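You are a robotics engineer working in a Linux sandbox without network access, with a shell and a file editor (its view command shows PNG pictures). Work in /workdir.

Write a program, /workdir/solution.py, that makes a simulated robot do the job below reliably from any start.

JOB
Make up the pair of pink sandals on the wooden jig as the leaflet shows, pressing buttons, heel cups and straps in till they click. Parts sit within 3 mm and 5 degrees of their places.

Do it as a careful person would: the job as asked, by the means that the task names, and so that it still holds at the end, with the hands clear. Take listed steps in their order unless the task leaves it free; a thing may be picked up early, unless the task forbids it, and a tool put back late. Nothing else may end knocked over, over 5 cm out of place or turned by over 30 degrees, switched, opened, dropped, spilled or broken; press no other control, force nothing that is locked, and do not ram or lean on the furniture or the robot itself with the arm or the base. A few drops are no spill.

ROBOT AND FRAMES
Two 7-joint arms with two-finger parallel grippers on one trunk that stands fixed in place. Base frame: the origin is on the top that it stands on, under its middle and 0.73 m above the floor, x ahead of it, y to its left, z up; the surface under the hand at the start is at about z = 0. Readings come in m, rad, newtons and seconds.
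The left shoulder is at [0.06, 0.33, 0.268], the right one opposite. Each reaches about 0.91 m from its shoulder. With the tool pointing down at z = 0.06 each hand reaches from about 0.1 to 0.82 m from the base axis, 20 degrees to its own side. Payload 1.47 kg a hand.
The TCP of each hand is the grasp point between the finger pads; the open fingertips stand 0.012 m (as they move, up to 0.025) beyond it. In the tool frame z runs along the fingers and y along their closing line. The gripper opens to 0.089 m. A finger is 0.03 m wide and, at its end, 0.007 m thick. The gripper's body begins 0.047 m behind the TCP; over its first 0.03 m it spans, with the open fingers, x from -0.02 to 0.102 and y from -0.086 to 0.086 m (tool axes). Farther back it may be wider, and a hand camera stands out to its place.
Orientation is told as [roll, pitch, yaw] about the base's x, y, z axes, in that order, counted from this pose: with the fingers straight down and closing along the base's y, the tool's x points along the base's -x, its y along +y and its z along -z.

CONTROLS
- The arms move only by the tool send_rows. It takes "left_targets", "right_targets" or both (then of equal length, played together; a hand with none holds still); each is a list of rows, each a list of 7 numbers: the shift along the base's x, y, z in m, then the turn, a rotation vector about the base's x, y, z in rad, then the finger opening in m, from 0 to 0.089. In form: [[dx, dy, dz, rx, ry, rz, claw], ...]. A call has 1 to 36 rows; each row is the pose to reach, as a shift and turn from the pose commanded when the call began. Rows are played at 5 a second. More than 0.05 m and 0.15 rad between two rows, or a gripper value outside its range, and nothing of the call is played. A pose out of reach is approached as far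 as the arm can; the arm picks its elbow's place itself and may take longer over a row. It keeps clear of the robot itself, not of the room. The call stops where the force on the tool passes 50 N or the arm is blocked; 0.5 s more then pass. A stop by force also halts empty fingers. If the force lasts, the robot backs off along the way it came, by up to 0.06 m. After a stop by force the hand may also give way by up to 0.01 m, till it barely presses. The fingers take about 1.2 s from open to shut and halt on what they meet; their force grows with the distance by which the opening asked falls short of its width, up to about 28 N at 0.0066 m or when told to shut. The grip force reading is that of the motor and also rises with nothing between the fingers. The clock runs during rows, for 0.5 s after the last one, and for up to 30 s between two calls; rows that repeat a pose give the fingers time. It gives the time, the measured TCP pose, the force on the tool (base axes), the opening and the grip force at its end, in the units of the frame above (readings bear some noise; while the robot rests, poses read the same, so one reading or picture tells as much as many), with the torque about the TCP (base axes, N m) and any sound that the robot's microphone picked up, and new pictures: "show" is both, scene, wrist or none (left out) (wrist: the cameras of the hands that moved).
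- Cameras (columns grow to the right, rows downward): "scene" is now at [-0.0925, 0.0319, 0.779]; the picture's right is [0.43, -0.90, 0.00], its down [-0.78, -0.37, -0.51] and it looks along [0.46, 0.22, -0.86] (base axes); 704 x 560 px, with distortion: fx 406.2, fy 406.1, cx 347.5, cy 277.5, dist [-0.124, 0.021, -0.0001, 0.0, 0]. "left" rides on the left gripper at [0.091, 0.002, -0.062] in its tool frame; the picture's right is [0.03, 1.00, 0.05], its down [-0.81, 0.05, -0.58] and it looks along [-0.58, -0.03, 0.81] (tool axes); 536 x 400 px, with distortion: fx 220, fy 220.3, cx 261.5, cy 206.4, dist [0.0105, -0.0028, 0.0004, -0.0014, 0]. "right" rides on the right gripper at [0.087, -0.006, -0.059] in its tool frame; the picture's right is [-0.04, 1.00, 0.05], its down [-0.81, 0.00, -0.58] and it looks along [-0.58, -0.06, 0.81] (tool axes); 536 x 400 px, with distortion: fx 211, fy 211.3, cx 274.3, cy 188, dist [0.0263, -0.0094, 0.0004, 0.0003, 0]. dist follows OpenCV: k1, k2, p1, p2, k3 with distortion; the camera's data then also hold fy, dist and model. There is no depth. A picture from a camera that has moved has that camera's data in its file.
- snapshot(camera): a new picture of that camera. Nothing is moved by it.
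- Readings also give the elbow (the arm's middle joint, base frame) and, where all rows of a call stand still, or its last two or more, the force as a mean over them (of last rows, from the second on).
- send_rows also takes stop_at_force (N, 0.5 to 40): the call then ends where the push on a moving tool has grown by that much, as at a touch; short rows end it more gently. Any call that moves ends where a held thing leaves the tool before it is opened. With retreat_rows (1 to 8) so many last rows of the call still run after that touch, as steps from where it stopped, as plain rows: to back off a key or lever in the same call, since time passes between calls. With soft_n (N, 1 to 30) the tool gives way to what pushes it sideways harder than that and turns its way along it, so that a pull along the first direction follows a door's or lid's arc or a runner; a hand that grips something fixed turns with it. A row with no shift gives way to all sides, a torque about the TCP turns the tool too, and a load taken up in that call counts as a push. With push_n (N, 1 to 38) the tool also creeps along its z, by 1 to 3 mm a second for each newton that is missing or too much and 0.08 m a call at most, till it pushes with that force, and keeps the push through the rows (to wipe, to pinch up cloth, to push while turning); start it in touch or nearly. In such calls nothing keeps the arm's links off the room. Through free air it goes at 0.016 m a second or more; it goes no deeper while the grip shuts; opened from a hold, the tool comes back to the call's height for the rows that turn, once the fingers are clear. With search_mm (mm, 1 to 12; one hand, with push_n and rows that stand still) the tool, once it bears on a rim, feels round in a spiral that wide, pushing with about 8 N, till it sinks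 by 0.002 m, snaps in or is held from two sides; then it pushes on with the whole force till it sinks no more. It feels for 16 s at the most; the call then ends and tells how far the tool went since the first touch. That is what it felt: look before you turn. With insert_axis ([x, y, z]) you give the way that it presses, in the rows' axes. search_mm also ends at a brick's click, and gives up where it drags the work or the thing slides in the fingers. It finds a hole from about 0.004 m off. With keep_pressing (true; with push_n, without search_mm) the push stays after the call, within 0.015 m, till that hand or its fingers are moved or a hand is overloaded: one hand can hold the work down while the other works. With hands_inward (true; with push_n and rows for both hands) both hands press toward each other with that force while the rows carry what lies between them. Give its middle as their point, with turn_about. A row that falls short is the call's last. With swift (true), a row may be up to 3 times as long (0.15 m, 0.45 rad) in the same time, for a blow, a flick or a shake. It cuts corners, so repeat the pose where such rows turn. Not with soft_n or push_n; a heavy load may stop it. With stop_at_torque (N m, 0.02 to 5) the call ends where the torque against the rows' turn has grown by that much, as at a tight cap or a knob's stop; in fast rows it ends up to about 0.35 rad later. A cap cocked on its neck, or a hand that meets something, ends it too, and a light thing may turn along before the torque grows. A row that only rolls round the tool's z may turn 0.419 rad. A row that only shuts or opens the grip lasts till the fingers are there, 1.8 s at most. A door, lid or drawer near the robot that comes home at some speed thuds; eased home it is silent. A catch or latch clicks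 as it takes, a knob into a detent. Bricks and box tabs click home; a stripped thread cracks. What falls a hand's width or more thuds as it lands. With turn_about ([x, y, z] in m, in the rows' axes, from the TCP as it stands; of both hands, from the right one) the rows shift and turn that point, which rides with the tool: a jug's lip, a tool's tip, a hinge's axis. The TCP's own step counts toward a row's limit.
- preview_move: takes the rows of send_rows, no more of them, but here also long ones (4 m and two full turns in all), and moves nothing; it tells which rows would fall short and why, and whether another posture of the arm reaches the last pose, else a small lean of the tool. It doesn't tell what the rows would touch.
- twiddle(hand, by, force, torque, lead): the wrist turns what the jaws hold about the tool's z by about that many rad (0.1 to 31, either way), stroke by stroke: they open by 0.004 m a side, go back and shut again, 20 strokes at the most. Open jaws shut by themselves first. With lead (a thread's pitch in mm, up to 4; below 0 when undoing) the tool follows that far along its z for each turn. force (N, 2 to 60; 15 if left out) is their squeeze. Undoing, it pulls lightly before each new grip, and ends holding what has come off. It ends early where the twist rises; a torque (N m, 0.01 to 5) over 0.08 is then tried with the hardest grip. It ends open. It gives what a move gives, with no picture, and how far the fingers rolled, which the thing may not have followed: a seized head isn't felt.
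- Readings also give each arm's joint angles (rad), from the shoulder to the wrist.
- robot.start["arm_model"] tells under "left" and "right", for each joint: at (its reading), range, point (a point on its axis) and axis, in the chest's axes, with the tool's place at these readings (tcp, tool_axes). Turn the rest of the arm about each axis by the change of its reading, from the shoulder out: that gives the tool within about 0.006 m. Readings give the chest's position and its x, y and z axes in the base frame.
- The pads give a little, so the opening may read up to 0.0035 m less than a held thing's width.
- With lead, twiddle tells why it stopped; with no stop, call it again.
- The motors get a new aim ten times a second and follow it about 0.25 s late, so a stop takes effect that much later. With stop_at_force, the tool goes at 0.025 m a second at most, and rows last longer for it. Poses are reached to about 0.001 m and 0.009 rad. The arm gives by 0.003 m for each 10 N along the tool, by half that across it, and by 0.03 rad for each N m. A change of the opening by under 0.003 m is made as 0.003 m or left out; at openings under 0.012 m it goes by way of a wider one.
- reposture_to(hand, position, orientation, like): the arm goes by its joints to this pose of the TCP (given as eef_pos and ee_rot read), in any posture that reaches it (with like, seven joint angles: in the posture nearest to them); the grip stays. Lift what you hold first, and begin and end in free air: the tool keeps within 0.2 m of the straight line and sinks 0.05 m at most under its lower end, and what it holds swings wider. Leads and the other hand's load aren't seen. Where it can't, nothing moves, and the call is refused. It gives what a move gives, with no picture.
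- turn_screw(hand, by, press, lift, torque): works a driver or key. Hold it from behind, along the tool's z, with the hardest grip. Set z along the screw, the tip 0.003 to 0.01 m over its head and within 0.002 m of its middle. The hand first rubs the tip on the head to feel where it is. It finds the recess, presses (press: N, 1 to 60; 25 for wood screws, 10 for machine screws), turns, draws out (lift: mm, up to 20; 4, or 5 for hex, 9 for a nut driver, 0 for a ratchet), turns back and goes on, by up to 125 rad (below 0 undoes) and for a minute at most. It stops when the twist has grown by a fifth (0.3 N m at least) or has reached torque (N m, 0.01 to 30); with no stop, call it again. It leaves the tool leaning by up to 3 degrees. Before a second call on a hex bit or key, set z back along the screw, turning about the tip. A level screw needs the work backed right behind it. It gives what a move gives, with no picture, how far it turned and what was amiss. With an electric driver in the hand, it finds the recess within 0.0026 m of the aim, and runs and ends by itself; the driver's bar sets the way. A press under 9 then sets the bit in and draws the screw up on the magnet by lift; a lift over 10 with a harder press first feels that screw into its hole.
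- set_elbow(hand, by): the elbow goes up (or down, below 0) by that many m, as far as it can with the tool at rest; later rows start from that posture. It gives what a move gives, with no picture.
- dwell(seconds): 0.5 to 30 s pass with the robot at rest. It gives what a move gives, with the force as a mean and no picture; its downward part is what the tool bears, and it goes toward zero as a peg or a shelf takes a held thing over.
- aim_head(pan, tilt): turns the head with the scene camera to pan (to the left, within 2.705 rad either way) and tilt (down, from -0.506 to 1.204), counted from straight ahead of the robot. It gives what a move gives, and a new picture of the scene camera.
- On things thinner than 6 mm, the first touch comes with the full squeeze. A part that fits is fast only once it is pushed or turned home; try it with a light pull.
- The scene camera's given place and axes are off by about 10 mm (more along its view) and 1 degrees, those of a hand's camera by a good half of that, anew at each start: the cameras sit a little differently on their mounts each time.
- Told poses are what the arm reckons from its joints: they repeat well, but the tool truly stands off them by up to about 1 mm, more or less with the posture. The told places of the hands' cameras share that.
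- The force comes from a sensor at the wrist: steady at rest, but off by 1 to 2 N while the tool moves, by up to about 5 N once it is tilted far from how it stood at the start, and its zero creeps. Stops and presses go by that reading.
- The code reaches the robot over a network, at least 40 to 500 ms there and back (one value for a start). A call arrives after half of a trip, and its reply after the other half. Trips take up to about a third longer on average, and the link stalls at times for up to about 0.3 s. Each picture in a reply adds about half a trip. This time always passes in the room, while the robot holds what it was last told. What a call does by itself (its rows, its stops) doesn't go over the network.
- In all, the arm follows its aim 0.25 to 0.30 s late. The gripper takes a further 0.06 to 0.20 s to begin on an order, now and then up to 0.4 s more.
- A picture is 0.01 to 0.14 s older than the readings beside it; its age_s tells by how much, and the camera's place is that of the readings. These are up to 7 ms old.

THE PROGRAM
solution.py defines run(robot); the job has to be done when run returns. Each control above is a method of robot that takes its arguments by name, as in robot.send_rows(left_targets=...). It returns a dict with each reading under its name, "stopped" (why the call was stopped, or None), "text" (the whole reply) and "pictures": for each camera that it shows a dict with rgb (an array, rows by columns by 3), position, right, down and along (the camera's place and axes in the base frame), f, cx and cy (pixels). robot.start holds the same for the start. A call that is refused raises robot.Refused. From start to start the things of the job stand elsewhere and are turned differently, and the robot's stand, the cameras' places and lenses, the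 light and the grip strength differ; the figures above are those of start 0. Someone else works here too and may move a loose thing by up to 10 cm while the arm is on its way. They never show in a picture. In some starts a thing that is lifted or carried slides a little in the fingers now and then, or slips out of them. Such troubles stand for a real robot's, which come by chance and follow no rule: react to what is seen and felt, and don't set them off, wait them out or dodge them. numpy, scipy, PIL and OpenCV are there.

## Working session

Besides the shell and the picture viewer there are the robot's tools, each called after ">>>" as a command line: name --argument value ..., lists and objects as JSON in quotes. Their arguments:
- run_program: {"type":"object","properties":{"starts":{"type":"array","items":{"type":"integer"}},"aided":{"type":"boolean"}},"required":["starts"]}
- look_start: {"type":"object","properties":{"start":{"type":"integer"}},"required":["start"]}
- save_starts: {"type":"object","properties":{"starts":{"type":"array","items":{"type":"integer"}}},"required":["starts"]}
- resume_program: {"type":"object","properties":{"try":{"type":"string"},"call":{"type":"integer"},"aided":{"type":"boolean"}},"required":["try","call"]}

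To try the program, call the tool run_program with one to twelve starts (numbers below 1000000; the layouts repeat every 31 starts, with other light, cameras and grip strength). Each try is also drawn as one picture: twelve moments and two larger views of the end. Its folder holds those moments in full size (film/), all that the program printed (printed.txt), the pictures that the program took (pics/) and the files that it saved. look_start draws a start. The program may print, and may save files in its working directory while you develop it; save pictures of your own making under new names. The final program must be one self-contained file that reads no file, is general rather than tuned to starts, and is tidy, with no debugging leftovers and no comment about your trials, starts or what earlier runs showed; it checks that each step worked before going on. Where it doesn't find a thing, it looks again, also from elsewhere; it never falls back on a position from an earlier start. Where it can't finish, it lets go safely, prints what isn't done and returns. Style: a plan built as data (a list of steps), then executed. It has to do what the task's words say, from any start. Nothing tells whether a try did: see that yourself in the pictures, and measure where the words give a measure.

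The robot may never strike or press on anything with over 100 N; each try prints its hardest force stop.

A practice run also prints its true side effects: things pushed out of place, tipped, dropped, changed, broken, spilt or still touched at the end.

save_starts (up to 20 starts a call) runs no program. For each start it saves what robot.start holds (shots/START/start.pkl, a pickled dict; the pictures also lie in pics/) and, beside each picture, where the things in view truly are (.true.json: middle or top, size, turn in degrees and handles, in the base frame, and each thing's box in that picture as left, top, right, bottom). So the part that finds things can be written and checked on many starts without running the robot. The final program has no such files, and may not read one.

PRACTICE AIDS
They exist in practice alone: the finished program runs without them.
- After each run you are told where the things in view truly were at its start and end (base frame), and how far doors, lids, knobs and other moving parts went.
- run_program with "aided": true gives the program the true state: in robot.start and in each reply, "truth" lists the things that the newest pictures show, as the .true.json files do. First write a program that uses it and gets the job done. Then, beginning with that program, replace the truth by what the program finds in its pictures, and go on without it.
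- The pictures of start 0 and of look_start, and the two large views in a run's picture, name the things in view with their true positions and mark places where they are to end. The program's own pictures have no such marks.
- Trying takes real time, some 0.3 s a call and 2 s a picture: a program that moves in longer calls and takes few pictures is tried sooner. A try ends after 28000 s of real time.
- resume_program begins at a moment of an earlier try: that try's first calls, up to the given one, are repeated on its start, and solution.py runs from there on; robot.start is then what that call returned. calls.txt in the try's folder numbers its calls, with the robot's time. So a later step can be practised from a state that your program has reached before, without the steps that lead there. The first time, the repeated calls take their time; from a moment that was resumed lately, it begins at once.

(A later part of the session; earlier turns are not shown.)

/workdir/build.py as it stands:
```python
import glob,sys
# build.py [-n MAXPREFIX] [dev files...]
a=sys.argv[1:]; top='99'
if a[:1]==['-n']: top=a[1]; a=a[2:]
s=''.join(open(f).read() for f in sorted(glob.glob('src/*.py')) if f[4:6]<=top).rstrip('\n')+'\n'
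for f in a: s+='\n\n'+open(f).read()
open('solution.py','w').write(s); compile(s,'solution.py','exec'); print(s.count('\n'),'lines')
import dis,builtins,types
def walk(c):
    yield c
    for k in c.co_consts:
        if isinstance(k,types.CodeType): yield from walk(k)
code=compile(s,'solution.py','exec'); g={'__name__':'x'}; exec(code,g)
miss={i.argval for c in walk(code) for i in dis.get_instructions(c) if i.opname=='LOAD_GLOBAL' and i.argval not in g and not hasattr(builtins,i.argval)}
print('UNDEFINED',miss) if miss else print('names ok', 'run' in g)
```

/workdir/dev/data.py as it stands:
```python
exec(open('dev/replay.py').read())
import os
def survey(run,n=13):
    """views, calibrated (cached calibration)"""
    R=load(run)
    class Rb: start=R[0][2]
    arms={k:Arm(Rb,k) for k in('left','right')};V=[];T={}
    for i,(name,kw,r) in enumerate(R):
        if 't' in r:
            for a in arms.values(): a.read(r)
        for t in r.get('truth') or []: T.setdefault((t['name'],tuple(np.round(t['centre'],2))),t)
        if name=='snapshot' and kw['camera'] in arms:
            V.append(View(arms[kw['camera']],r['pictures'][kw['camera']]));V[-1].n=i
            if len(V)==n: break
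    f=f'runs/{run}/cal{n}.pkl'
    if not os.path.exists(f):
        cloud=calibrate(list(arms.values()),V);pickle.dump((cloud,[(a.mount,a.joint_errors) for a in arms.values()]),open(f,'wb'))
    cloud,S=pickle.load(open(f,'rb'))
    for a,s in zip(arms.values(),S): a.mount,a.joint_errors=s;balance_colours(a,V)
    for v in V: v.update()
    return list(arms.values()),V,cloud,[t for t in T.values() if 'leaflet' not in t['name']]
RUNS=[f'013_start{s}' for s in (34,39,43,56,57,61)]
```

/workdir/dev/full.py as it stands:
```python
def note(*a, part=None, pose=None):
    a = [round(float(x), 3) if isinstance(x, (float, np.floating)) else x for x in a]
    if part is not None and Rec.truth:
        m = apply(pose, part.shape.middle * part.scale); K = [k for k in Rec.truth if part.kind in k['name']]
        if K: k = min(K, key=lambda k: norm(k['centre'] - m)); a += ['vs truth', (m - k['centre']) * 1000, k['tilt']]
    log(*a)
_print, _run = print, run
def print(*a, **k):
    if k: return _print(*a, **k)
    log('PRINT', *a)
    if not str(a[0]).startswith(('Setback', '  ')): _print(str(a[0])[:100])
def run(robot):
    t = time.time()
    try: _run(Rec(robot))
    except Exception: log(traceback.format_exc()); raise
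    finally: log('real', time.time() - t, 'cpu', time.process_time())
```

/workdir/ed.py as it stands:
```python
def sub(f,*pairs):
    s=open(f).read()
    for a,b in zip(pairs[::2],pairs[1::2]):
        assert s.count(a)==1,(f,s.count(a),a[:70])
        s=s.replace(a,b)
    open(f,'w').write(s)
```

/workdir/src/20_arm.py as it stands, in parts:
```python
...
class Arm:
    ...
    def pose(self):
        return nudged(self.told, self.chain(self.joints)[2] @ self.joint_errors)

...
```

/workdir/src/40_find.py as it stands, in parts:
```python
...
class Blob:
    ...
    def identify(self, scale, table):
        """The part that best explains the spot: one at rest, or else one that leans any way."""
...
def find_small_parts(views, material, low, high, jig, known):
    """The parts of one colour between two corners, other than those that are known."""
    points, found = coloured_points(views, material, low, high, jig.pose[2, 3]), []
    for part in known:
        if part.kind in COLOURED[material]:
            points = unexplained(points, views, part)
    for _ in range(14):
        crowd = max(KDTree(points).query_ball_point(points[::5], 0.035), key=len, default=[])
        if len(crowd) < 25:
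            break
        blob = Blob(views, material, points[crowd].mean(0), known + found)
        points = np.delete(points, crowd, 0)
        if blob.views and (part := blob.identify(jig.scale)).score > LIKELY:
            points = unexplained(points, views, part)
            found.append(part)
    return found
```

```bash
cd /workdir && cat src/70_work.py
```

```text
# ---------------------------------------------------------------- getting about and looking

# Places of a hand from which the whole bench is seen: bearing from the arm's stand (degrees), distance
# from it (m), the hand's turn against that bearing and its lean (degrees).
LOOKOUTS = {"right": [(50, .38, 320, 15), (15, .32, 250, 30), (20, .34, 170, 25), (30, .38, 100, 30), (25, .3, 35, 15)],
            "left": [(45, .4, 325, 10), (15, .42, 320, 20), (-20, .42, 290, 5), (20, .42, 220, 30),
                     (45, .36, 160, 25), (35, .4, 100, 20), (30, .36, 40, 15)]}
CRUISING_HEIGHT = 0.32


class Hold:
    """A part in the fingers; grip is the tool's pose in the part's frame."""

    def __init__(self, arm, part, width):
        self.arm, self.part, self.width = arm, part, width
        self.grip, self.origin = inv(part.pose) @ arm.pose, arm.pose

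    def measure(self, view):
        """Finds in the hand's picture how the part now sits in the fingers."""
        part, spin = self.part, 0.02 * (self.part.kind != "button")
        squash = self.arm.opening / self.width if part.kind in SQUASHY else 1
        fits = []
        for slide in ((0, 0, 0), (6, 0, 0), (-6, 0, 0), (0, 0, 5), (12, 0, 0), (-12, 0, 0)):
            guess = view.tool @ frame(np.array(slide) * MM) @ inv(self.grip)
            fits.append(Fit([view], part.shape, guess, part.scale * np.r_[1, squash, 1],
                            (.003, .001, .001, .02, .05, spin, 0), axes=view.tool[:3, :3]))
        fit = max(fits, key=lambda fit: fit.score + 0.03 * (fit is fits[0]))
        note("held", part.kind, fit.score, fit.count, gap(inv(view.tool) @ fit.pose, inv(self.grip)) * 1000)
        if fit.score < FAINT:
            raise Setback(f"the {part.kind} isn't to be seen in the fingers")
        self.grip = inv(fit.pose) @ view.tool


class Scout:
    """Takes the hands safely about the bench, and finds things on it."""

    def __init__(self, robot):
        self.robot, self.arms = robot, [Arm(robot, name) for name in ("left", "right")]
        self.bench = self.hold = self.busy = None
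        self.surveys = 0

    def route(self, arm, goal, joints):
        """A curve to a pose over the goal that follows the joints, as low as the things on the bench allow."""
        count = int(max(abs(joints - arm.joints).max() / 0.06, norm(gap(goal, arm.pose)[:3]) / 0.012)) + 3
        curve = np.array([arm.pose] + [arm.chain(q)[0] for q in np.linspace(arm.joints, joints, count)[1:-1]] + [goal])
        if self.bench is None:
            curve[:, 2, 3] = curve[:, 2, 3].clip(CRUISING_HEIGHT - 0.01)
            return curve
        part, points = None, np.vstack(hand_points(arm.opening))
        if self.hold and self.hold.arm is arm:
            part = self.hold.part
            points = np.vstack([points, apply(inv(self.hold.grip), part.shape.skin[::5] * part.scale)])
        relief, options = Relief(self.bench, part), []
        inward = (arm.shoulder - curve[:, :3, 3]) * (1, 1, 0)
        arch = np.sin(np.linspace(0, np.pi, count))[:, None]
        for bow in (0, 0.15, 0.3, 0.45, -0.3):
            path = curve.copy()
            path[:, :3, 3] += bow * arch * inward
            swept = np.array([apply(pose, points) for pose in path])
            needed = path[:, 2, 3] + relief.sunk(swept, WIDE) + 0.015
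            needed = ndimage.maximum_filter1d(needed, 9)
            needed = np.minimum(np.maximum.accumulate(needed), np.maximum.accumulate(needed[::-1])[::-1])
            lifts = (needed - path[:, 2, 3]).clip(0)
            path[:, 2, 3] += lifts
            cost = lifts.max() + 0.15 * abs(bow) + 3 * (in_robot(swept, self.arms) + 0.02).clip(0).max()
            options.append((cost + 0.1 * arm.strain(path).clip(0, 5).mean(), path))
        return min(options, key=lambda option: option[0])[1]

    def follow(self, arm, goal, joints):
        """Takes the route to the goal if the arm can follow it; tells whether it could."""
        if joints is None:
            return False
        curve = self.route(arm, goal, joints)
        legs = curve[0], curve[0], curve, curve[-1], goal
        if not arm.can_follow(*legs):
            return False
        if not arm.move(*legs, pace=0.03 if self.hold else 0.045):
            raise Setback(arm.stopped)
        return True

    def travel(self, arm, goal):
        """Brings a hand to the goal; where that takes another posture, the arm changes it high over the bench."""
        joints = arm.posture(goal)
        if joints is None:
            raise Setback(f"a pose is beyond the {arm.name} arm's reach")
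        if not self.follow(arm, goal, joints):
            here, there = (arm.aloft(pose, CRUISING_HEIGHT + 0.02) for pose in (arm.pose, goal))
            posture = arm.solve(there, joints)
            if posture is None or not self.follow(arm, here, arm.solve(here, arm.joints)):
                raise Setback(f"the {arm.name} arm finds no way up")
            arm.swing(there, posture)
            if not self.follow(arm, goal, joints):
                raise Setback(f"the {arm.name} arm finds no way down")

    def park(self, arm):
        """Takes a hand up and out of the other's way."""
        roll = bearing(-arm.pose[:3, 0]) - bearing(arm.pose[:3, 3] - arm.shoulder)
        roll = np.clip(roll / DEG % 360, 50, 310)
        self.travel(arm, arm.lookout(40 * np.sign(arm.shoulder[1]), 0.33, roll, 0, CRUISING_HEIGHT))

    def go(self, arm, goal):
        """Brings a hand to the goal, with the other one out of the way."""
        if self.busy is not arm:
            self.park(self.arms[arm is self.arms[0]])
            self.busy = arm
        self.travel(arm, goal)

    def look_at(self, place, distance, count):
        """Pictures of a place from different sides."""
        relief, hand, options, views = Relief(self.bench), np.vstack(hand_points(WIDE_OPEN)), [], []
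        for arm, yaw, lean in itertools.product(self.arms, np.arange(0, 360, 30) * DEG, np.array([35, 15, -10]) * DEG):
            tool = arm.facing(place, distance, yaw, lean)
            eye = apply(tool, arm.mount[:3, 3])
            clear = relief.sunk(apply(tool, hand), WIDE) < -0.02 and in_robot(apply(tool, hand), self.arms) < -0.05
            if clear and arm.strain(tool) < 0.55 and relief.sunk(np.linspace(eye, place, 30)[:20], NEAR) < 0:
                options.append((arm, tool, unit(eye - place)))
        while options and len(views) < count:
            efforts = [arm.strain(tool) + 0.3 * norm(gap(tool, arm.pose)) + 0.7 * (arm is not self.busy) + tool[2, 2]
                       for arm, tool, _ in options]
            arm, tool, side = options.pop(np.argmin(efforts))
            try:
                self.go(arm, tool)
            except Setback:
                continue
            arm.move(claw=WIDE_OPEN)
            views.append(arm.look())
            options = [option for option in options if option[2] @ side < np.cos(30 * DEG)]
        return views

    def survey(self):
        """Looks over the whole bench, calibrates the cameras and takes stock."""
        fitted, views = [part for part in self.bench.parts if part.seat] if self.bench else [], []
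        aside = (0, 12, -12)[self.surveys % 3]
        self.surveys += 1
        for arm in self.arms[::-1]:
            for heading, *rest in LOOKOUTS[arm.name]:
                self.go(arm, arm.lookout(heading + aside, *rest, CRUISING_HEIGHT))
                arm.move(claw=WIDE_OPEN)
                views.append(arm.look())
        self.take_in(views, fitted)
        places = [part.middle for part in self.bench.parts if part.kind in UPPERS or part.score < 0.65]
        places = np.array(places + [self.bench.jig.middle])
        while len(places):
            near = norm(places - places[places[:, 1].argmax()], axis=1) < 0.16
            views += self.look_at(places[near].mean(0), 0.23, 2)
            places = places[~near]
        self.take_in(views, fitted)

    def take_in(self, views, fitted):
        spots = calibrate(self.arms, views)
        bench = Bench(views, spots)
        bench.parts = list(fitted)
        bench.parts = [part for part in fitted if bench.confirm(best_views(views, part.middle, 5), part, FAINT)
                       or part.kind in SOLES]
        bench.take_stock(views, *WORK_AREA)
        bench.chart(views, spots, self.arms)
        self.bench = bench
        note("stock", bench.table, bench.scale * 175, bench.missing, [(p.kind, round(p.score, 2)) for p in bench.parts if p.score < .6])

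    def seek(self, part, place):
        """Looks for a part that isn't where it was thought to be, first around the given place."""
        if part in self.bench.parts:
            self.bench.parts.remove(part)
        place, views = np.r_[place[:2], self.bench.table + 0.015], []
        for distance, reach in ((0.22, 0.2), (0.34, 0.4)):
            views += self.look_at(place, distance, 3)
            if len(views) > 1:
                self.bench.take_stock(views, place[:2] - reach, place[:2] + reach)
            if (part.kind, part.side) not in self.bench.missing:
                return


# ---------------------------------------------------------------- the work

Seat = namedtuple("Seat", "kind sandal base place")  # the place is in mm, in the frame of the base

SQUASHY = {"outsole": 8 * MM, "footbed": 6 * MM}  # how far the soft soles are squeezed
LEADS = {"outsole": PIN_HEIGHT, "midsole": 28, "footbed": 15.3, "button": 6.5, **dict.fromkeys(UPPERS, TAB_DEPTH)}
# How each snapping part is pressed: the fingers' opening and the spot between their tips, in mm.
PRESSES = {"button": (0, (0, 0, 9.7)), "heel cup": (34, (13, 0, 31.8)),
           **{kind: (0, (0, 0, strap["top"])) for kind, strap in STRAPS.items()}}


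class Maker(Scout):
    """Fits the parts."""

    def __init__(self, robot):
        super().__init__(robot)
        self.mishaps = []

    def base(self, seat):
        return next(part for part in self.bench.parts + [self.bench.jig]
                    if part.kind == seat.base and part.side in (0, seat.sandal))

    def pose_of(self, seat):
        return self.base(seat).pose @ frame(np.multiply(seat.place, (1, seat.sandal, 1)) * MM * self.bench.scale)

    def misfit(self, part, seat):
        """How far the farthest point of a part is from where it belongs on the seat."""
        points = part.shape.solid * part.scale
        return min(norm(apply(pose, points) - apply(self.pose_of(seat), points), axis=1).max()
                   for pose in twins(part, part.pose, 15))

    def choose(self, seat):
        """A loose part for the seat: one that lies on the jig, or else the one farthest toward its side."""
        for last in (False, True):
            loose = [part for part in self.bench.parts
                     if part.kind == seat.kind and part.side in (0, seat.sandal) and not part.seat]
            if loose:
                return max(loose, key=lambda part: (self.bench.on_jig(part), part.middle[1] * seat.sandal))
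            if not last:
                self.survey()
        raise Setback(f"no loose {seat.kind} is to be seen")

    def place(self, seat):
        """Brings a part onto its seat."""
        part = self.choose(seat)
        for _ in range(5):
            if self.misfit(part, seat) < 3 * MM:
                part.seat = seat
                return
            transfer = Planner(self.bench, self.arms, part, self.mishaps).transfer(self.pose_of(seat))
            if transfer is None:
                self.seek(part, part.middle)
                raise Setback(f"the fingers have no room at the {part.kind}")
            note("transfer", part.kind, transfer.arm.name, transfer.final, transfer.cost, part.middle, transfer.target[:3, 3], transfer.width,
                 np.arccos(-(transfer.pose @ transfer.grip)[2, 2]) / DEG, np.arccos(-(transfer.target @ transfer.grip)[2, 2] * .9999999) / DEG)
            self.mishaps.append((transfer.arm, transfer.pose @ transfer.grip))
            self.pick(part, transfer)
            self.mishaps.pop()
            if transfer.final:
                self.insert(seat, inv(self.pose_of(seat)) @ transfer.target)
                return
            self.set_down(transfer.target)
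        raise Setback(f"the {part.kind} didn't come to lie as needed")

    def verify(self, arm, part, least, slack=1):
        """Checks in a new picture that the part is about where it is thought to be, and measures it."""
        if not self.bench.confirm([arm.look()], part, least, slack):
            self.seek(part, part.middle)
            raise Setback(f"the {part.kind} wasn't where it was expected")

    def pick(self, part, transfer):
        arm, part.pose = transfer.arm, transfer.pose
        arm.claw = min(transfer.width + 0.03, WIDE_OPEN) if transfer.width > 0.021 else WIDE_OPEN
        self.go(arm, raised(part.pose @ transfer.grip, HOVER))
        self.verify(arm, part, LIKELY)
        tool = part.pose @ transfer.grip
        if not arm.can_follow(tool):
            raise Setback(f"the {arm.name} arm can't get down to the {part.kind}")
        arm.move(claw=transfer.width + 2 * PLAY)
        arm.move(raised(tool, HOVER), raised(tool, 0.02), pace=0.02)
        arm.move(tool, pace=0.005, stop_at_force=6)
        note("down", gap(arm.pose, tool) * 1000, arm.force)
        if norm(gap(arm.pose, tool)[:3]) > 3 * MM:
            raise Setback(f"the fingers met something beside the {part.kind}")
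        arm.move(claw=transfer.width - SQUASHY.get(part.kind, 8 * MM))
        arm.move()
        note("grip", transfer.width * 1000, arm.opening * 1000, arm.force)
        if part.kind not in SQUASHY and abs(arm.opening - transfer.width + MM) > 4 * MM:
            raise Setback(f"the fingers didn't close on the {part.kind}")
        self.hold = Hold(arm, part, transfer.width)
        self.carry(raised(arm.pose, 0.012), pace=0.006)
        self.carry(raised(tool, 0.035))
        self.hold.measure(arm.look())

    def carry(self, *legs, pace=0.015):
        if not self.hold.arm.move(*legs, pace=pace):
            raise Setback(self.hold.arm.stopped)

    def release(self):
        """Opens the fingers, lifts them off and notes where the part was left."""
        hold, arm, self.hold = self.hold, self.hold.arm, None
        hold.part.pose = arm.pose @ inv(hold.grip)
        arm.move(arm.pose)
        arm.move(claw=hold.width + 2 * PLAY)
        arm.move(raised(arm.pose, 0.012), raised(arm.pose, 0.05), pace=0.012, rest=1)

    def set_down(self, pose):
        """Puts the held part down on the bare top in this pose."""
        hold, arm = self.hold, self.hold.arm
        self.go(arm, raised(pose @ hold.grip, 0.035))
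        hold.measure(arm.look())
        tool, relief = pose @ hold.grip, Relief(self.bench, hold.part)
        fingers, body = (apply(tool, points) for points in hand_points(hold.width))
        lowest = max(relief.sunk(fingers, SNUG), relief.sunk(body, SNUG) + 4 * MM, -2 * MM)
        self.carry(raised(tool, lowest + 0.009))
        arm.move(raised(tool, lowest), pace=0.0015, stop_at_force=3)
        note("set", lowest * 1000, gap(arm.pose, tool) * 1000, arm.force)
        self.release()
        hold.part.pose = pose
        self.verify(arm, hold.part, LIKELY)

    def insert(self, seat, twist):
        """Lowers the held part onto the seat; twist is its pose against the seat's own."""
        hold, arm, part, base = self.hold, self.hold.arm, self.hold.part, self.base(seat)
        lead, clicks = LEADS[part.kind] * MM * part.scale, arm.clicks
        depth = -MM if part.kind in SOLES else 1.5 * MM

        def tool(height, aside=(0, 0, 0)):
            return raised(self.pose_of(seat) @ frame(np.array(aside) * MM) @ twist @ hold.grip, height)

        self.go(arm, tool(0.05, (0, -80 * seat.sandal, 0)) if part.kind in SOLES else tool(lead + 0.025))
        view = arm.look()
        hold.measure(view)
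        part.pose = view.tool @ inv(hold.grip)
        if not self.bench.confirm([view], base, FAINT):
            raise Setback(f"the {base.kind} isn't to be seen where it was")
        for aside in ((0, 0, 0), (0, 0, 0), (1.2, 0, 0), (-1.2, 0, 0), (0, 1.2, 0), (0, -1.2, 0)):
            self.carry(at_height(tool(0), max(arm.pose[2, 3], tool(lead + 0.004)[2, 3])), tool(lead + 0.004))
            hold.measure(arm.look())
            arm.settle(tool(lead + 0.002, aside))
            note("aim", gap(arm.pose, tool(0, aside)) * 1000)
            arm.shift(Z * (tool(depth)[2, 3] - arm.pose[2, 3]), pace=0.003, stop_at_force=7)
            note("in", gap(arm.pose, tool(0)) * 1000, arm.force)
            if arm.pose[2, 3] < tool(depth + 3 * MM)[2, 3]:
                break
        else:
            raise Setback(f"the {part.kind} didn't go onto its seat")
        self.release()
        part.clicked = arm.clicks > clicks
        self.verify(arm, part, FAINT, 3)
        note("seated", self.misfit(part, seat) * 1000, gap(part.pose, self.pose_of(seat) @ twist) * 1000)
        if self.misfit(part, seat) > (3 if part.kind in SOLES else 5) * MM:
            self.seek(part, part.middle)
            raise Setback(f"the {part.kind} doesn't sit on its seat")
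        part.seat = seat

    def press(self, seat):
        """Presses the part on the seat with the fingertips, harder and harder, till it clicks."""
        part, (opening, spot) = self.bench.on(seat), PRESSES[seat.kind]
        opening, spot = opening * MM * part.scale, np.array(spot) * MM * part.scale
        options = [(arm, pose @ frame(spot + Z * fingertip(opening), rot(Z * yaw) @ DOWN))
                   for arm in self.arms for pose in twins(part, self.pose_of(seat)) for yaw in (0, np.pi)]
        arm, touch = min(options, key=lambda option: norm(gap(option[1], option[0].pose)) + option[0].strain(option[1]))
        arm.claw = opening
        self.go(arm, raised(touch, 0.015))
        arm.move(claw=opening, rest=2)
        arm.settle(raised(touch, 0.005))
        zero, clicks, inward = arm.force, arm.clicks, unit((arm.shoulder - touch[:3, 3]) * (1, 1, 0))
        arm.shift(-Z * 0.006, pace=0.003)
        for force in (10, 17, 24, 30, 35, 39, 43):
            note("press", gap(arm.pose, touch)[:3] * 1000, arm.force - zero)
            if arm.clicks > clicks:
                break
            push = np.clip(force - (arm.force - zero)[2], 0, 10) * GIVE
            drift = (gap(arm.pose, touch)[:3] - 0.5 * GIVE * (arm.force - zero)) * (1, 1, 0)
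            arm.shift(push * (0.5 * inward - Z) - 0.7 * drift, pace=0.0015)
        part.clicked = arm.clicks > clicks
        while not arm.move(raised(touch, 0.002), raised(touch, 0.02), pace=0.008):
            pass
        if not part.clicked:
            self.seek(part, part.middle)
            raise Setback(f"the {part.kind} didn't click")
        part.pose = min(twins(part, self.pose_of(seat)), key=lambda pose: norm(pose - part.pose))

    def recover(self):
        """Frees the hands after a setback: a part still held is put back, a lost one is looked for."""
        hold, arm = self.hold, self.busy
        if hold is None:
            if arm and arm.pose[2, 3] < 0.1:
                arm.move(claw=arm.opening + 2 * PLAY)
                arm.move(raised(arm.pose, HOVER), pace=0.015)
            return
        try:
            hold.measure(arm.look())
            self.go(arm, raised(hold.origin, 0.02))
            arm.move(hold.origin, pace=0.003, stop_at_force=4)
        except (Setback, self.robot.Refused) as setback:
            print(f"  {setback}")
        self.release()
        self.seek(hold.part, arm.pose[:3, 3])
```

```bash
cd /workdir && python - <<'E'
from ed import sub
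sub('src/40_find.py','blob.identify(jig.scale))','blob.identify(jig.scale, jig.pose[2, 3]))')
E
export OMP_NUM_THREADS=1; time python t8.py 013_start34 013_start61 013_start56
```

```text
013_start34 14s {} []
 | out l0>0* 2.7 l0>0 1.2 | out l1>0 1.4 | mid l1>0 1.2 | mid l0>0 1.1 | foo l0>0 1.3 | foo l0>0 1.2 | but l29>30 3.0 l0>0 1.1 (3s) | but l15>15 3.2 l0>0 1.1 (3s) | but r1>0 2.7 l0>0 1.2 (2s) | but r1>0 2.9 l0>0 1.3 (3s) | hee l0>0 1.4 | hee l0>0 1.8 | buc l1>0 4.6 l60>30 3.4 l0>0 1.1 (5s) | buc l60>30 3.1 l0>0 1.1 (2s) | flo l2>0 4.9 l60>30 3.4 l0>0 1.1 (5s) | flo l16>15 4.5 l60>30 3.3 l0>0 1.1 (5s)
013_start61 20s {} []
 | out l30>30* 3.3 l0>0 1.5 | out r1>0 2.4 | mid l1>0 1.2 | mid l1>0 1.6 | foo l1>0 1.1 | foo l0>0 1.1 | but l0>0 1.6 | but r1>0 1.3 | but r1>0 2.6 l0>0 1.1 (2s) | but l1>0 1.2 | hee l0>0 1.0 | hee r1>0 1.0 | buc l2>0 4.8 l30>60 3.2 l0>0 1.1 (5s) | buc l30>60 3.4 l0>0 1.1 (3s) | flo l16>15 5.4 l60>30 3.2 l0>0 1.1 (5s) | flo l59>30 4.6 l0>0 1.1 (2s)
013_start56 16s {} []
 | out r1>0 1.3 | out l1>0 1.1 | mid l0>0 1.3 | mid l1>0 1.4 | foo l1>0 1.4 | foo l1>0 4.2 l0>0 1.1 | but r1>0 1.2 | but l0>0 1.3 | but l0>0 1.3 | but l0>0 1.1 | hee r1>0 1.7 | hee r14>15* 2.7 l0>0 1.0 (2s) | buc l2>0 4.4 l60>30 3.3 l0>0 1.1 (5s) | buc r1>0 1.2 | flo l2>0 4.9 r60>30 3.4 l0>0 1.1 (5s) | flo r58>30 3.5 l0>0 1.1 (2s)
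real	1m55.624s
user	1m55.813s
sys	0m2.564s
```

```bash
cd /workdir && export OMP_NUM_THREADS=1; python build.py dev/rec.py dev/full.py; ls runs | tail -3; df -h /workdir | tail -1
```

```text
1764 lines
names ok True
013_start56
013_start57
013_start61
/dev/vda        252G  2.0G   80G   3% /
```

>>> run_program --starts '[56,34]' --aided true

```text
start 56: the program ran to its end; ended at 1155 s after 681 calls; force stops 0; side effects: none; picture: runs/014_start56/film.png
truly, at the start (base frame, m): left black outsole middle [0.336, 0.181, 0.008], turned 26.0 degrees; left cork midsole middle [0.357, 0.296, -0.003], turned -8.0 degrees; left cream footbed middle [0.2, -0.383, -0.005], turned 165.0 degrees; right black outsole middle [0.303, -0.196, 0.008], turned -15.0 degrees; right cork midsole middle [0.234, -0.282, -0.003], turned -15.0 degrees; right cream footbed middle [0.295, 0.407, -0.005], turned 173.0 degrees; teal cushion button middle [0.223, 0.03, -0.005], turned -40.0 degrees; teal cushion button middle [0.183, -0.063, -0.005], turned 30.0 degrees; pink heel cup middle [0.101, 0.173, 0.01], turned 8.0 degrees; pink buckle strap middle [0.612, 0.221, 0.0], turned 156.0 degrees; pink flower strap middle [0.588, 0.341, 0.0], turned 180.0 degrees; teal cushion button middle [0.167, 0.083, -0.005], turned -38.0 degrees; teal cushion button middle [0.258, -0.034, -0.005], turned -95.0 degrees; pink heel cup middle [0.581, -0.308, 0.01], turned -42.0 degrees; pink buckle strap middle [0.43, -0.292, 0.02], turned -8.0 degrees; pink flower strap middle [0.567, -0.462, 0.0], turned -47.0 degrees
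truly, at the end (base frame, m): left black outsole middle [0.394, 0.048, 0.021], turned -8.0 degrees; left cork midsole middle [0.394, 0.048, 0.019], turned -8.0 degrees; left cream footbed middle [0.2, -0.383, -0.005], turned 165.0 degrees; right black outsole middle [0.377, -0.063, 0.021], turned -8.0 degrees; right cork midsole middle [0.234, -0.282, -0.003], turned -15.0 degrees; right cream footbed middle [0.295, 0.407, -0.005], turned 173.0 degrees; teal cushion button middle [0.223, 0.03, -0.005], turned -40.0 degrees; teal cushion button middle [0.183, -0.063, -0.005], turned 30.0 degrees; pink heel cup middle [0.101, 0.173, 0.01], turned 8.0 degrees; pink buckle strap middle [0.612, 0.221, 0.0], turned 156.0 degrees; pink flower strap middle [0.588, 0.341, 0.0], turned 180.0 degrees; teal cushion button middle [0.167, 0.083, -0.005], turned -38.0 degrees; teal cushion button middle [0.258, -0.034, -0.005], turned -95.0 degrees; pink heel cup middle [0.581, -0.308, 0.01], turned -42.0 degrees; pink buckle strap middle [0.43, -0.292, 0.02], turned -8.0 degrees; pink flower strap middle [0.567, -0.462, 0.0], turned -47.0 degrees
Not done: place the midsole of the left sandal; place the midsole of the right sandal; place the foo

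start 34: the program ran to its end; ended at 1242 s after 1000 calls; force stops 0; side effects: none; picture: runs/014_start34/film.png
truly, at the start (base frame, m): left black outsole middle [0.32, 0.23, 0.015], turned -157.0 degrees; left cork midsole middle [0.179, 0.684, 0.004], turned -156.0 degrees; left cream footbed middle [0.196, 0.807, 0.002], turned -4.0 degrees; right black outsole middle [0.278, 0.57, 0.015], turned 168.0 degrees; right cork midsole middle [0.323, 0.131, 0.004], turned 4.0 degrees; right cream footbed middle [0.267, -0.007, 0.002], turned 12.0 degrees; teal cushion button middle [0.242, 0.437, 0.002], turned 74.0 degrees; teal cushion button middle [0.125, 0.199, 0.002], turned 171.0 degrees; pink heel cup middle [0.444, 0.609, 0.022], turned 4.0 degrees; pink buckle strap middle [0.517, 0.821, 0.007], turned 21.0 degrees; pink flower strap middle [0.558, 0.72, 0.007], turned -144.0 degrees; teal cushion button middle [0.242, 0.34, 0.002], turned -41.0 degrees; teal cushion button middle [0.189, 0.468, 0.002], turned 167.0 degrees; pink heel cup middle [0.576, 0.139, 0.018], turned -16.0 degrees; pink buckle strap middle [0.185, 0.138, 0.007], turned -90.0 degrees; pink flower strap middle [0.64, 0.049, 0.007], turned 138.0 degrees
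truly, at the end (base frame, m): left cream footbed middle [0.375, 0.472, 0.038], turned 4.0 degrees; right black outsole middle [0.382, 0.351, 0.029], turned 4.0 degrees; right cork midsole middle [0.383, 0.352, 0.027], turned 4.0 degrees; right cream footbed middle [0.382, 0.351, 0.038], turned 5.0 degrees; teal cushion button middle [0.324, 0.346, 0.047], turned 82.0 degrees; pink flower strap middle [0.53, 0.693, 0.007], turned -101.0 degrees; pink heel cup middle [0.325, 0.346, 0.056], turned 4.0 degrees; pink buckle strap middle [0.375, 0.347, 0.061], turned -175.0 degrees; pink flower strap middle [0.64, 0.049, 0.007], turned 138.0 degrees; sandal leaflet middle [0.62, 0.432, 0.132], turned -86.0 degrees; black round brush middle [0.302, -0.461, 0.016], turned -86.0 degrees; white felt mop middle [0.31, -0.581, 0.007], turned -86.0 degrees; brown round brush middle [0.421, -0.588, 0.016], turned -86.0 degrees; steel flange middle [0.274, -0.406, 0.002], turned -28.0 degrees; blue hand screw middle [0.28, 0.971, 0.036], turned -86.0 degrees; steel flange middle [0.245, -0.314, 0.002], turned -84.0 degrees
Not done: place the flower strap of the left sandal; press the flower strap of the left sandal; plac
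```

```bash
cd /workdir && cut -c1-220 runs/014_start56/log.txt | head -90
```

```text
[0 t0] ===== place the outsole of the left sandal
[53 t80] stock -0.009 162.91 Counter() [('heel cup', np.float64(0.59)), ('buckle strap', np.float64(0.56)), ('buckle strap', np.float64(0.55))]
[96 t168] stock -0.009 162.776 Counter() [('buckle strap', np.float64(0.57))]
[96 t168] ===== place the outsole of the left sandal
[96 t168] transfer outsole right True 1.129 [0.34 0.18 0.01] [0.39 0.05 0.  ] 0.051 1.061 0.026
[100 t197] confirm outsole 0.71 216 [-0.13 -0.08 -0.26 -0.03  0.14 -1.13] vs truth [ 0.61 -0.28  0.46] 0
[104 t203] down [ 0.02 -0.1   0.04  0.6   2.71  4.51] [0.2 0.  0.3]
[106 t206] grip 50.972 44.4 [-0.3 -0.7  2.8]
[109 t209] held outsole 0.752 225 [-0.44  0.4   0.36 -9.83 -1.14 -7.17]
[112 t213] held outsole 0.827 228 [-0.08 -0.08  0.17 -1.56 -1.74  1.94]
[112 t213] confirm jig 0.905 331 [-0.47 -0.33 -0.21 -0.35 -0.15 -1.43]
[114 t216] held outsole 0.766 227 [-0.02  0.04  0.06 -2.87 -1.29  0.17]
[118 t222] aim [ 0.82 -0.18 12.29  1.22  0.48 -0.9 ]
[119 t223] in [ 1.13  0.32  0.29  1.01 -1.52 -0.93] [ 1.1 -1.7  2.7]
[123 t228] confirm outsole 0.691 225 [ 0.3  -0.54  0.26 -0.03  0.82 -2.11] vs truth [ 0.58 -0.46  0.12] 0
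[123 t228] seated 1.711 [ 1.47 -0.21  0.58  0.98 -0.7  -3.04]
[123 t228] ===== place the outsole of the right sandal
[123 t228] transfer outsole left True 1.125 [ 0.3  -0.2   0.01] [ 0.38 -0.06  0.  ] 0.051 1.451 0.034
[128 t242] confirm outsole 0.625 285 [-0.1   0.54 -0.62  0.26  0.47  6.74] vs truth [ 0.56  0.85 -0.  ] 0
[132 t249] down [ 0.12  0.12  0.33  2.53 -2.26 -1.48] [-0.1 -0.2  0. ]
[134 t252] grip 50.972 44.4 [-0.6 -1.   3.3]
[137 t255] held outsole 0.756 235 [ -0.34  -0.61  -0.27 -12.73   9.26   2.51]
[140 t259] held outsole 0.615 233 [-0.23  0.   -0.04 -5.1  -4.64  1.19]
[140 t259] confirm jig 0.695 271 [ 0.78  0.03  0.17  0.28 -0.12 -0.11]
[142 t263] held outsole 0.678 235 [ 0.11  0.04 -0.05 -2.19  1.14  0.01]
[143 t265] aim [ 0.1   0.19 11.7  -1.67 -0.09 -0.86]
[144 t266] in [-0.3   0.09  0.5  -3.02 -1.88  1.12] [-0.7  0.2  2.5]
[148 t272] confirm outsole 0.664 303 [-0.78  0.3   0.08  0.33  1.44 -4.67] vs truth [-0.09  0.74  0.36] 0
[148 t272] seated 1.406 [-1.03  0.34  0.63 -2.69 -0.43 -3.54]
[148 t272] ===== place the midsole of the left sandal
[148 t272] transfer midsole left True 1.277 [ 0.36  0.3  -0.  ] [0.39 0.05 0.01] 0.051 0.463 0.066
[151 t279] confirm midsole 0.93 241 [-0.47  0.17 -0.21  0.07  0.25 -2.33] vs truth [-0.57 -0.1   0.29] 0
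[155 t285] down [-0.06  0.02  0.2  -1.43  1.41 -0.74] [-0.3 -0.2  0.2]
[157 t288] grip 50.972 50.8 [-0.1 -0.1  0.4]
[160 t291] held midsole 0.902 269 [-0.37 -0.23  0.23 -2.38 -9.87 -1.56]
[163 t296] held midsole 0.517 269 [ 0.01 -0.05 -0.13  1.24  5.26 -1.47]
[163 t296] confirm outsole 0.626 272 [-0.76  0.17  0.09  0.01 -0.26 -0.36] vs truth [-0.18 -0.29  0.21] 0
[165 t300] held midsole 0.26 270 [-0.03  0.05 -0.03  5.29 -1.67  0.97]
[165 t300] PRINT Setback: the midsole isn't to be seen in the fingers
[166 t300] held midsole 0.272 270 [-0.05  0.03 -0.01  4.72 -1.64  0.4 ]
[166 t300] PRINT   the midsole isn't to be seen in the fingers
[193 t337] ===== place the midsole of the left sandal
[245 t418] PRINT Setback: the jig isn't to be seen
[245 t418] ===== place the midsole of the left sandal
[299 t508] PRINT Setback: the jig isn't to be seen
[299 t508] ===== place the midsole of the left sandal
[353 t599] PRINT Setback: the jig isn't to be seen
[353 t599] ===== place the midsole of the left sandal
[407 t691] PRINT Setback: the jig isn't to be seen
[407 t691] ===== place the midsole of the left sandal
[461 t781] PRINT Setback: the jig isn't to be seen
[461 t781] ===== place the midsole of the left sandal
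[515 t873] PRINT Setback: the jig isn't to be seen
[515 t873] ===== place the midsole of the left sandal
[569 t964] PRINT Setback: the jig isn't to be seen
[569 t964] ===== place the midsole of the left sandal
[623 t1054] PRINT Setback: the jig isn't to be seen
[623 t1054] ===== place the midsole of the left sandal
[677 t1145] PRINT Setback: the jig isn't to be seen
[681 t1154] PRINT Not done: place the midsole of the left sandal; place the midsole of the right sandal; place the footbed of the left sandal; place the footbed of the right sandal; place the button of the left sandal; p
[681 t1154] real 1004.0892577171326 cpu 74.940553954
```

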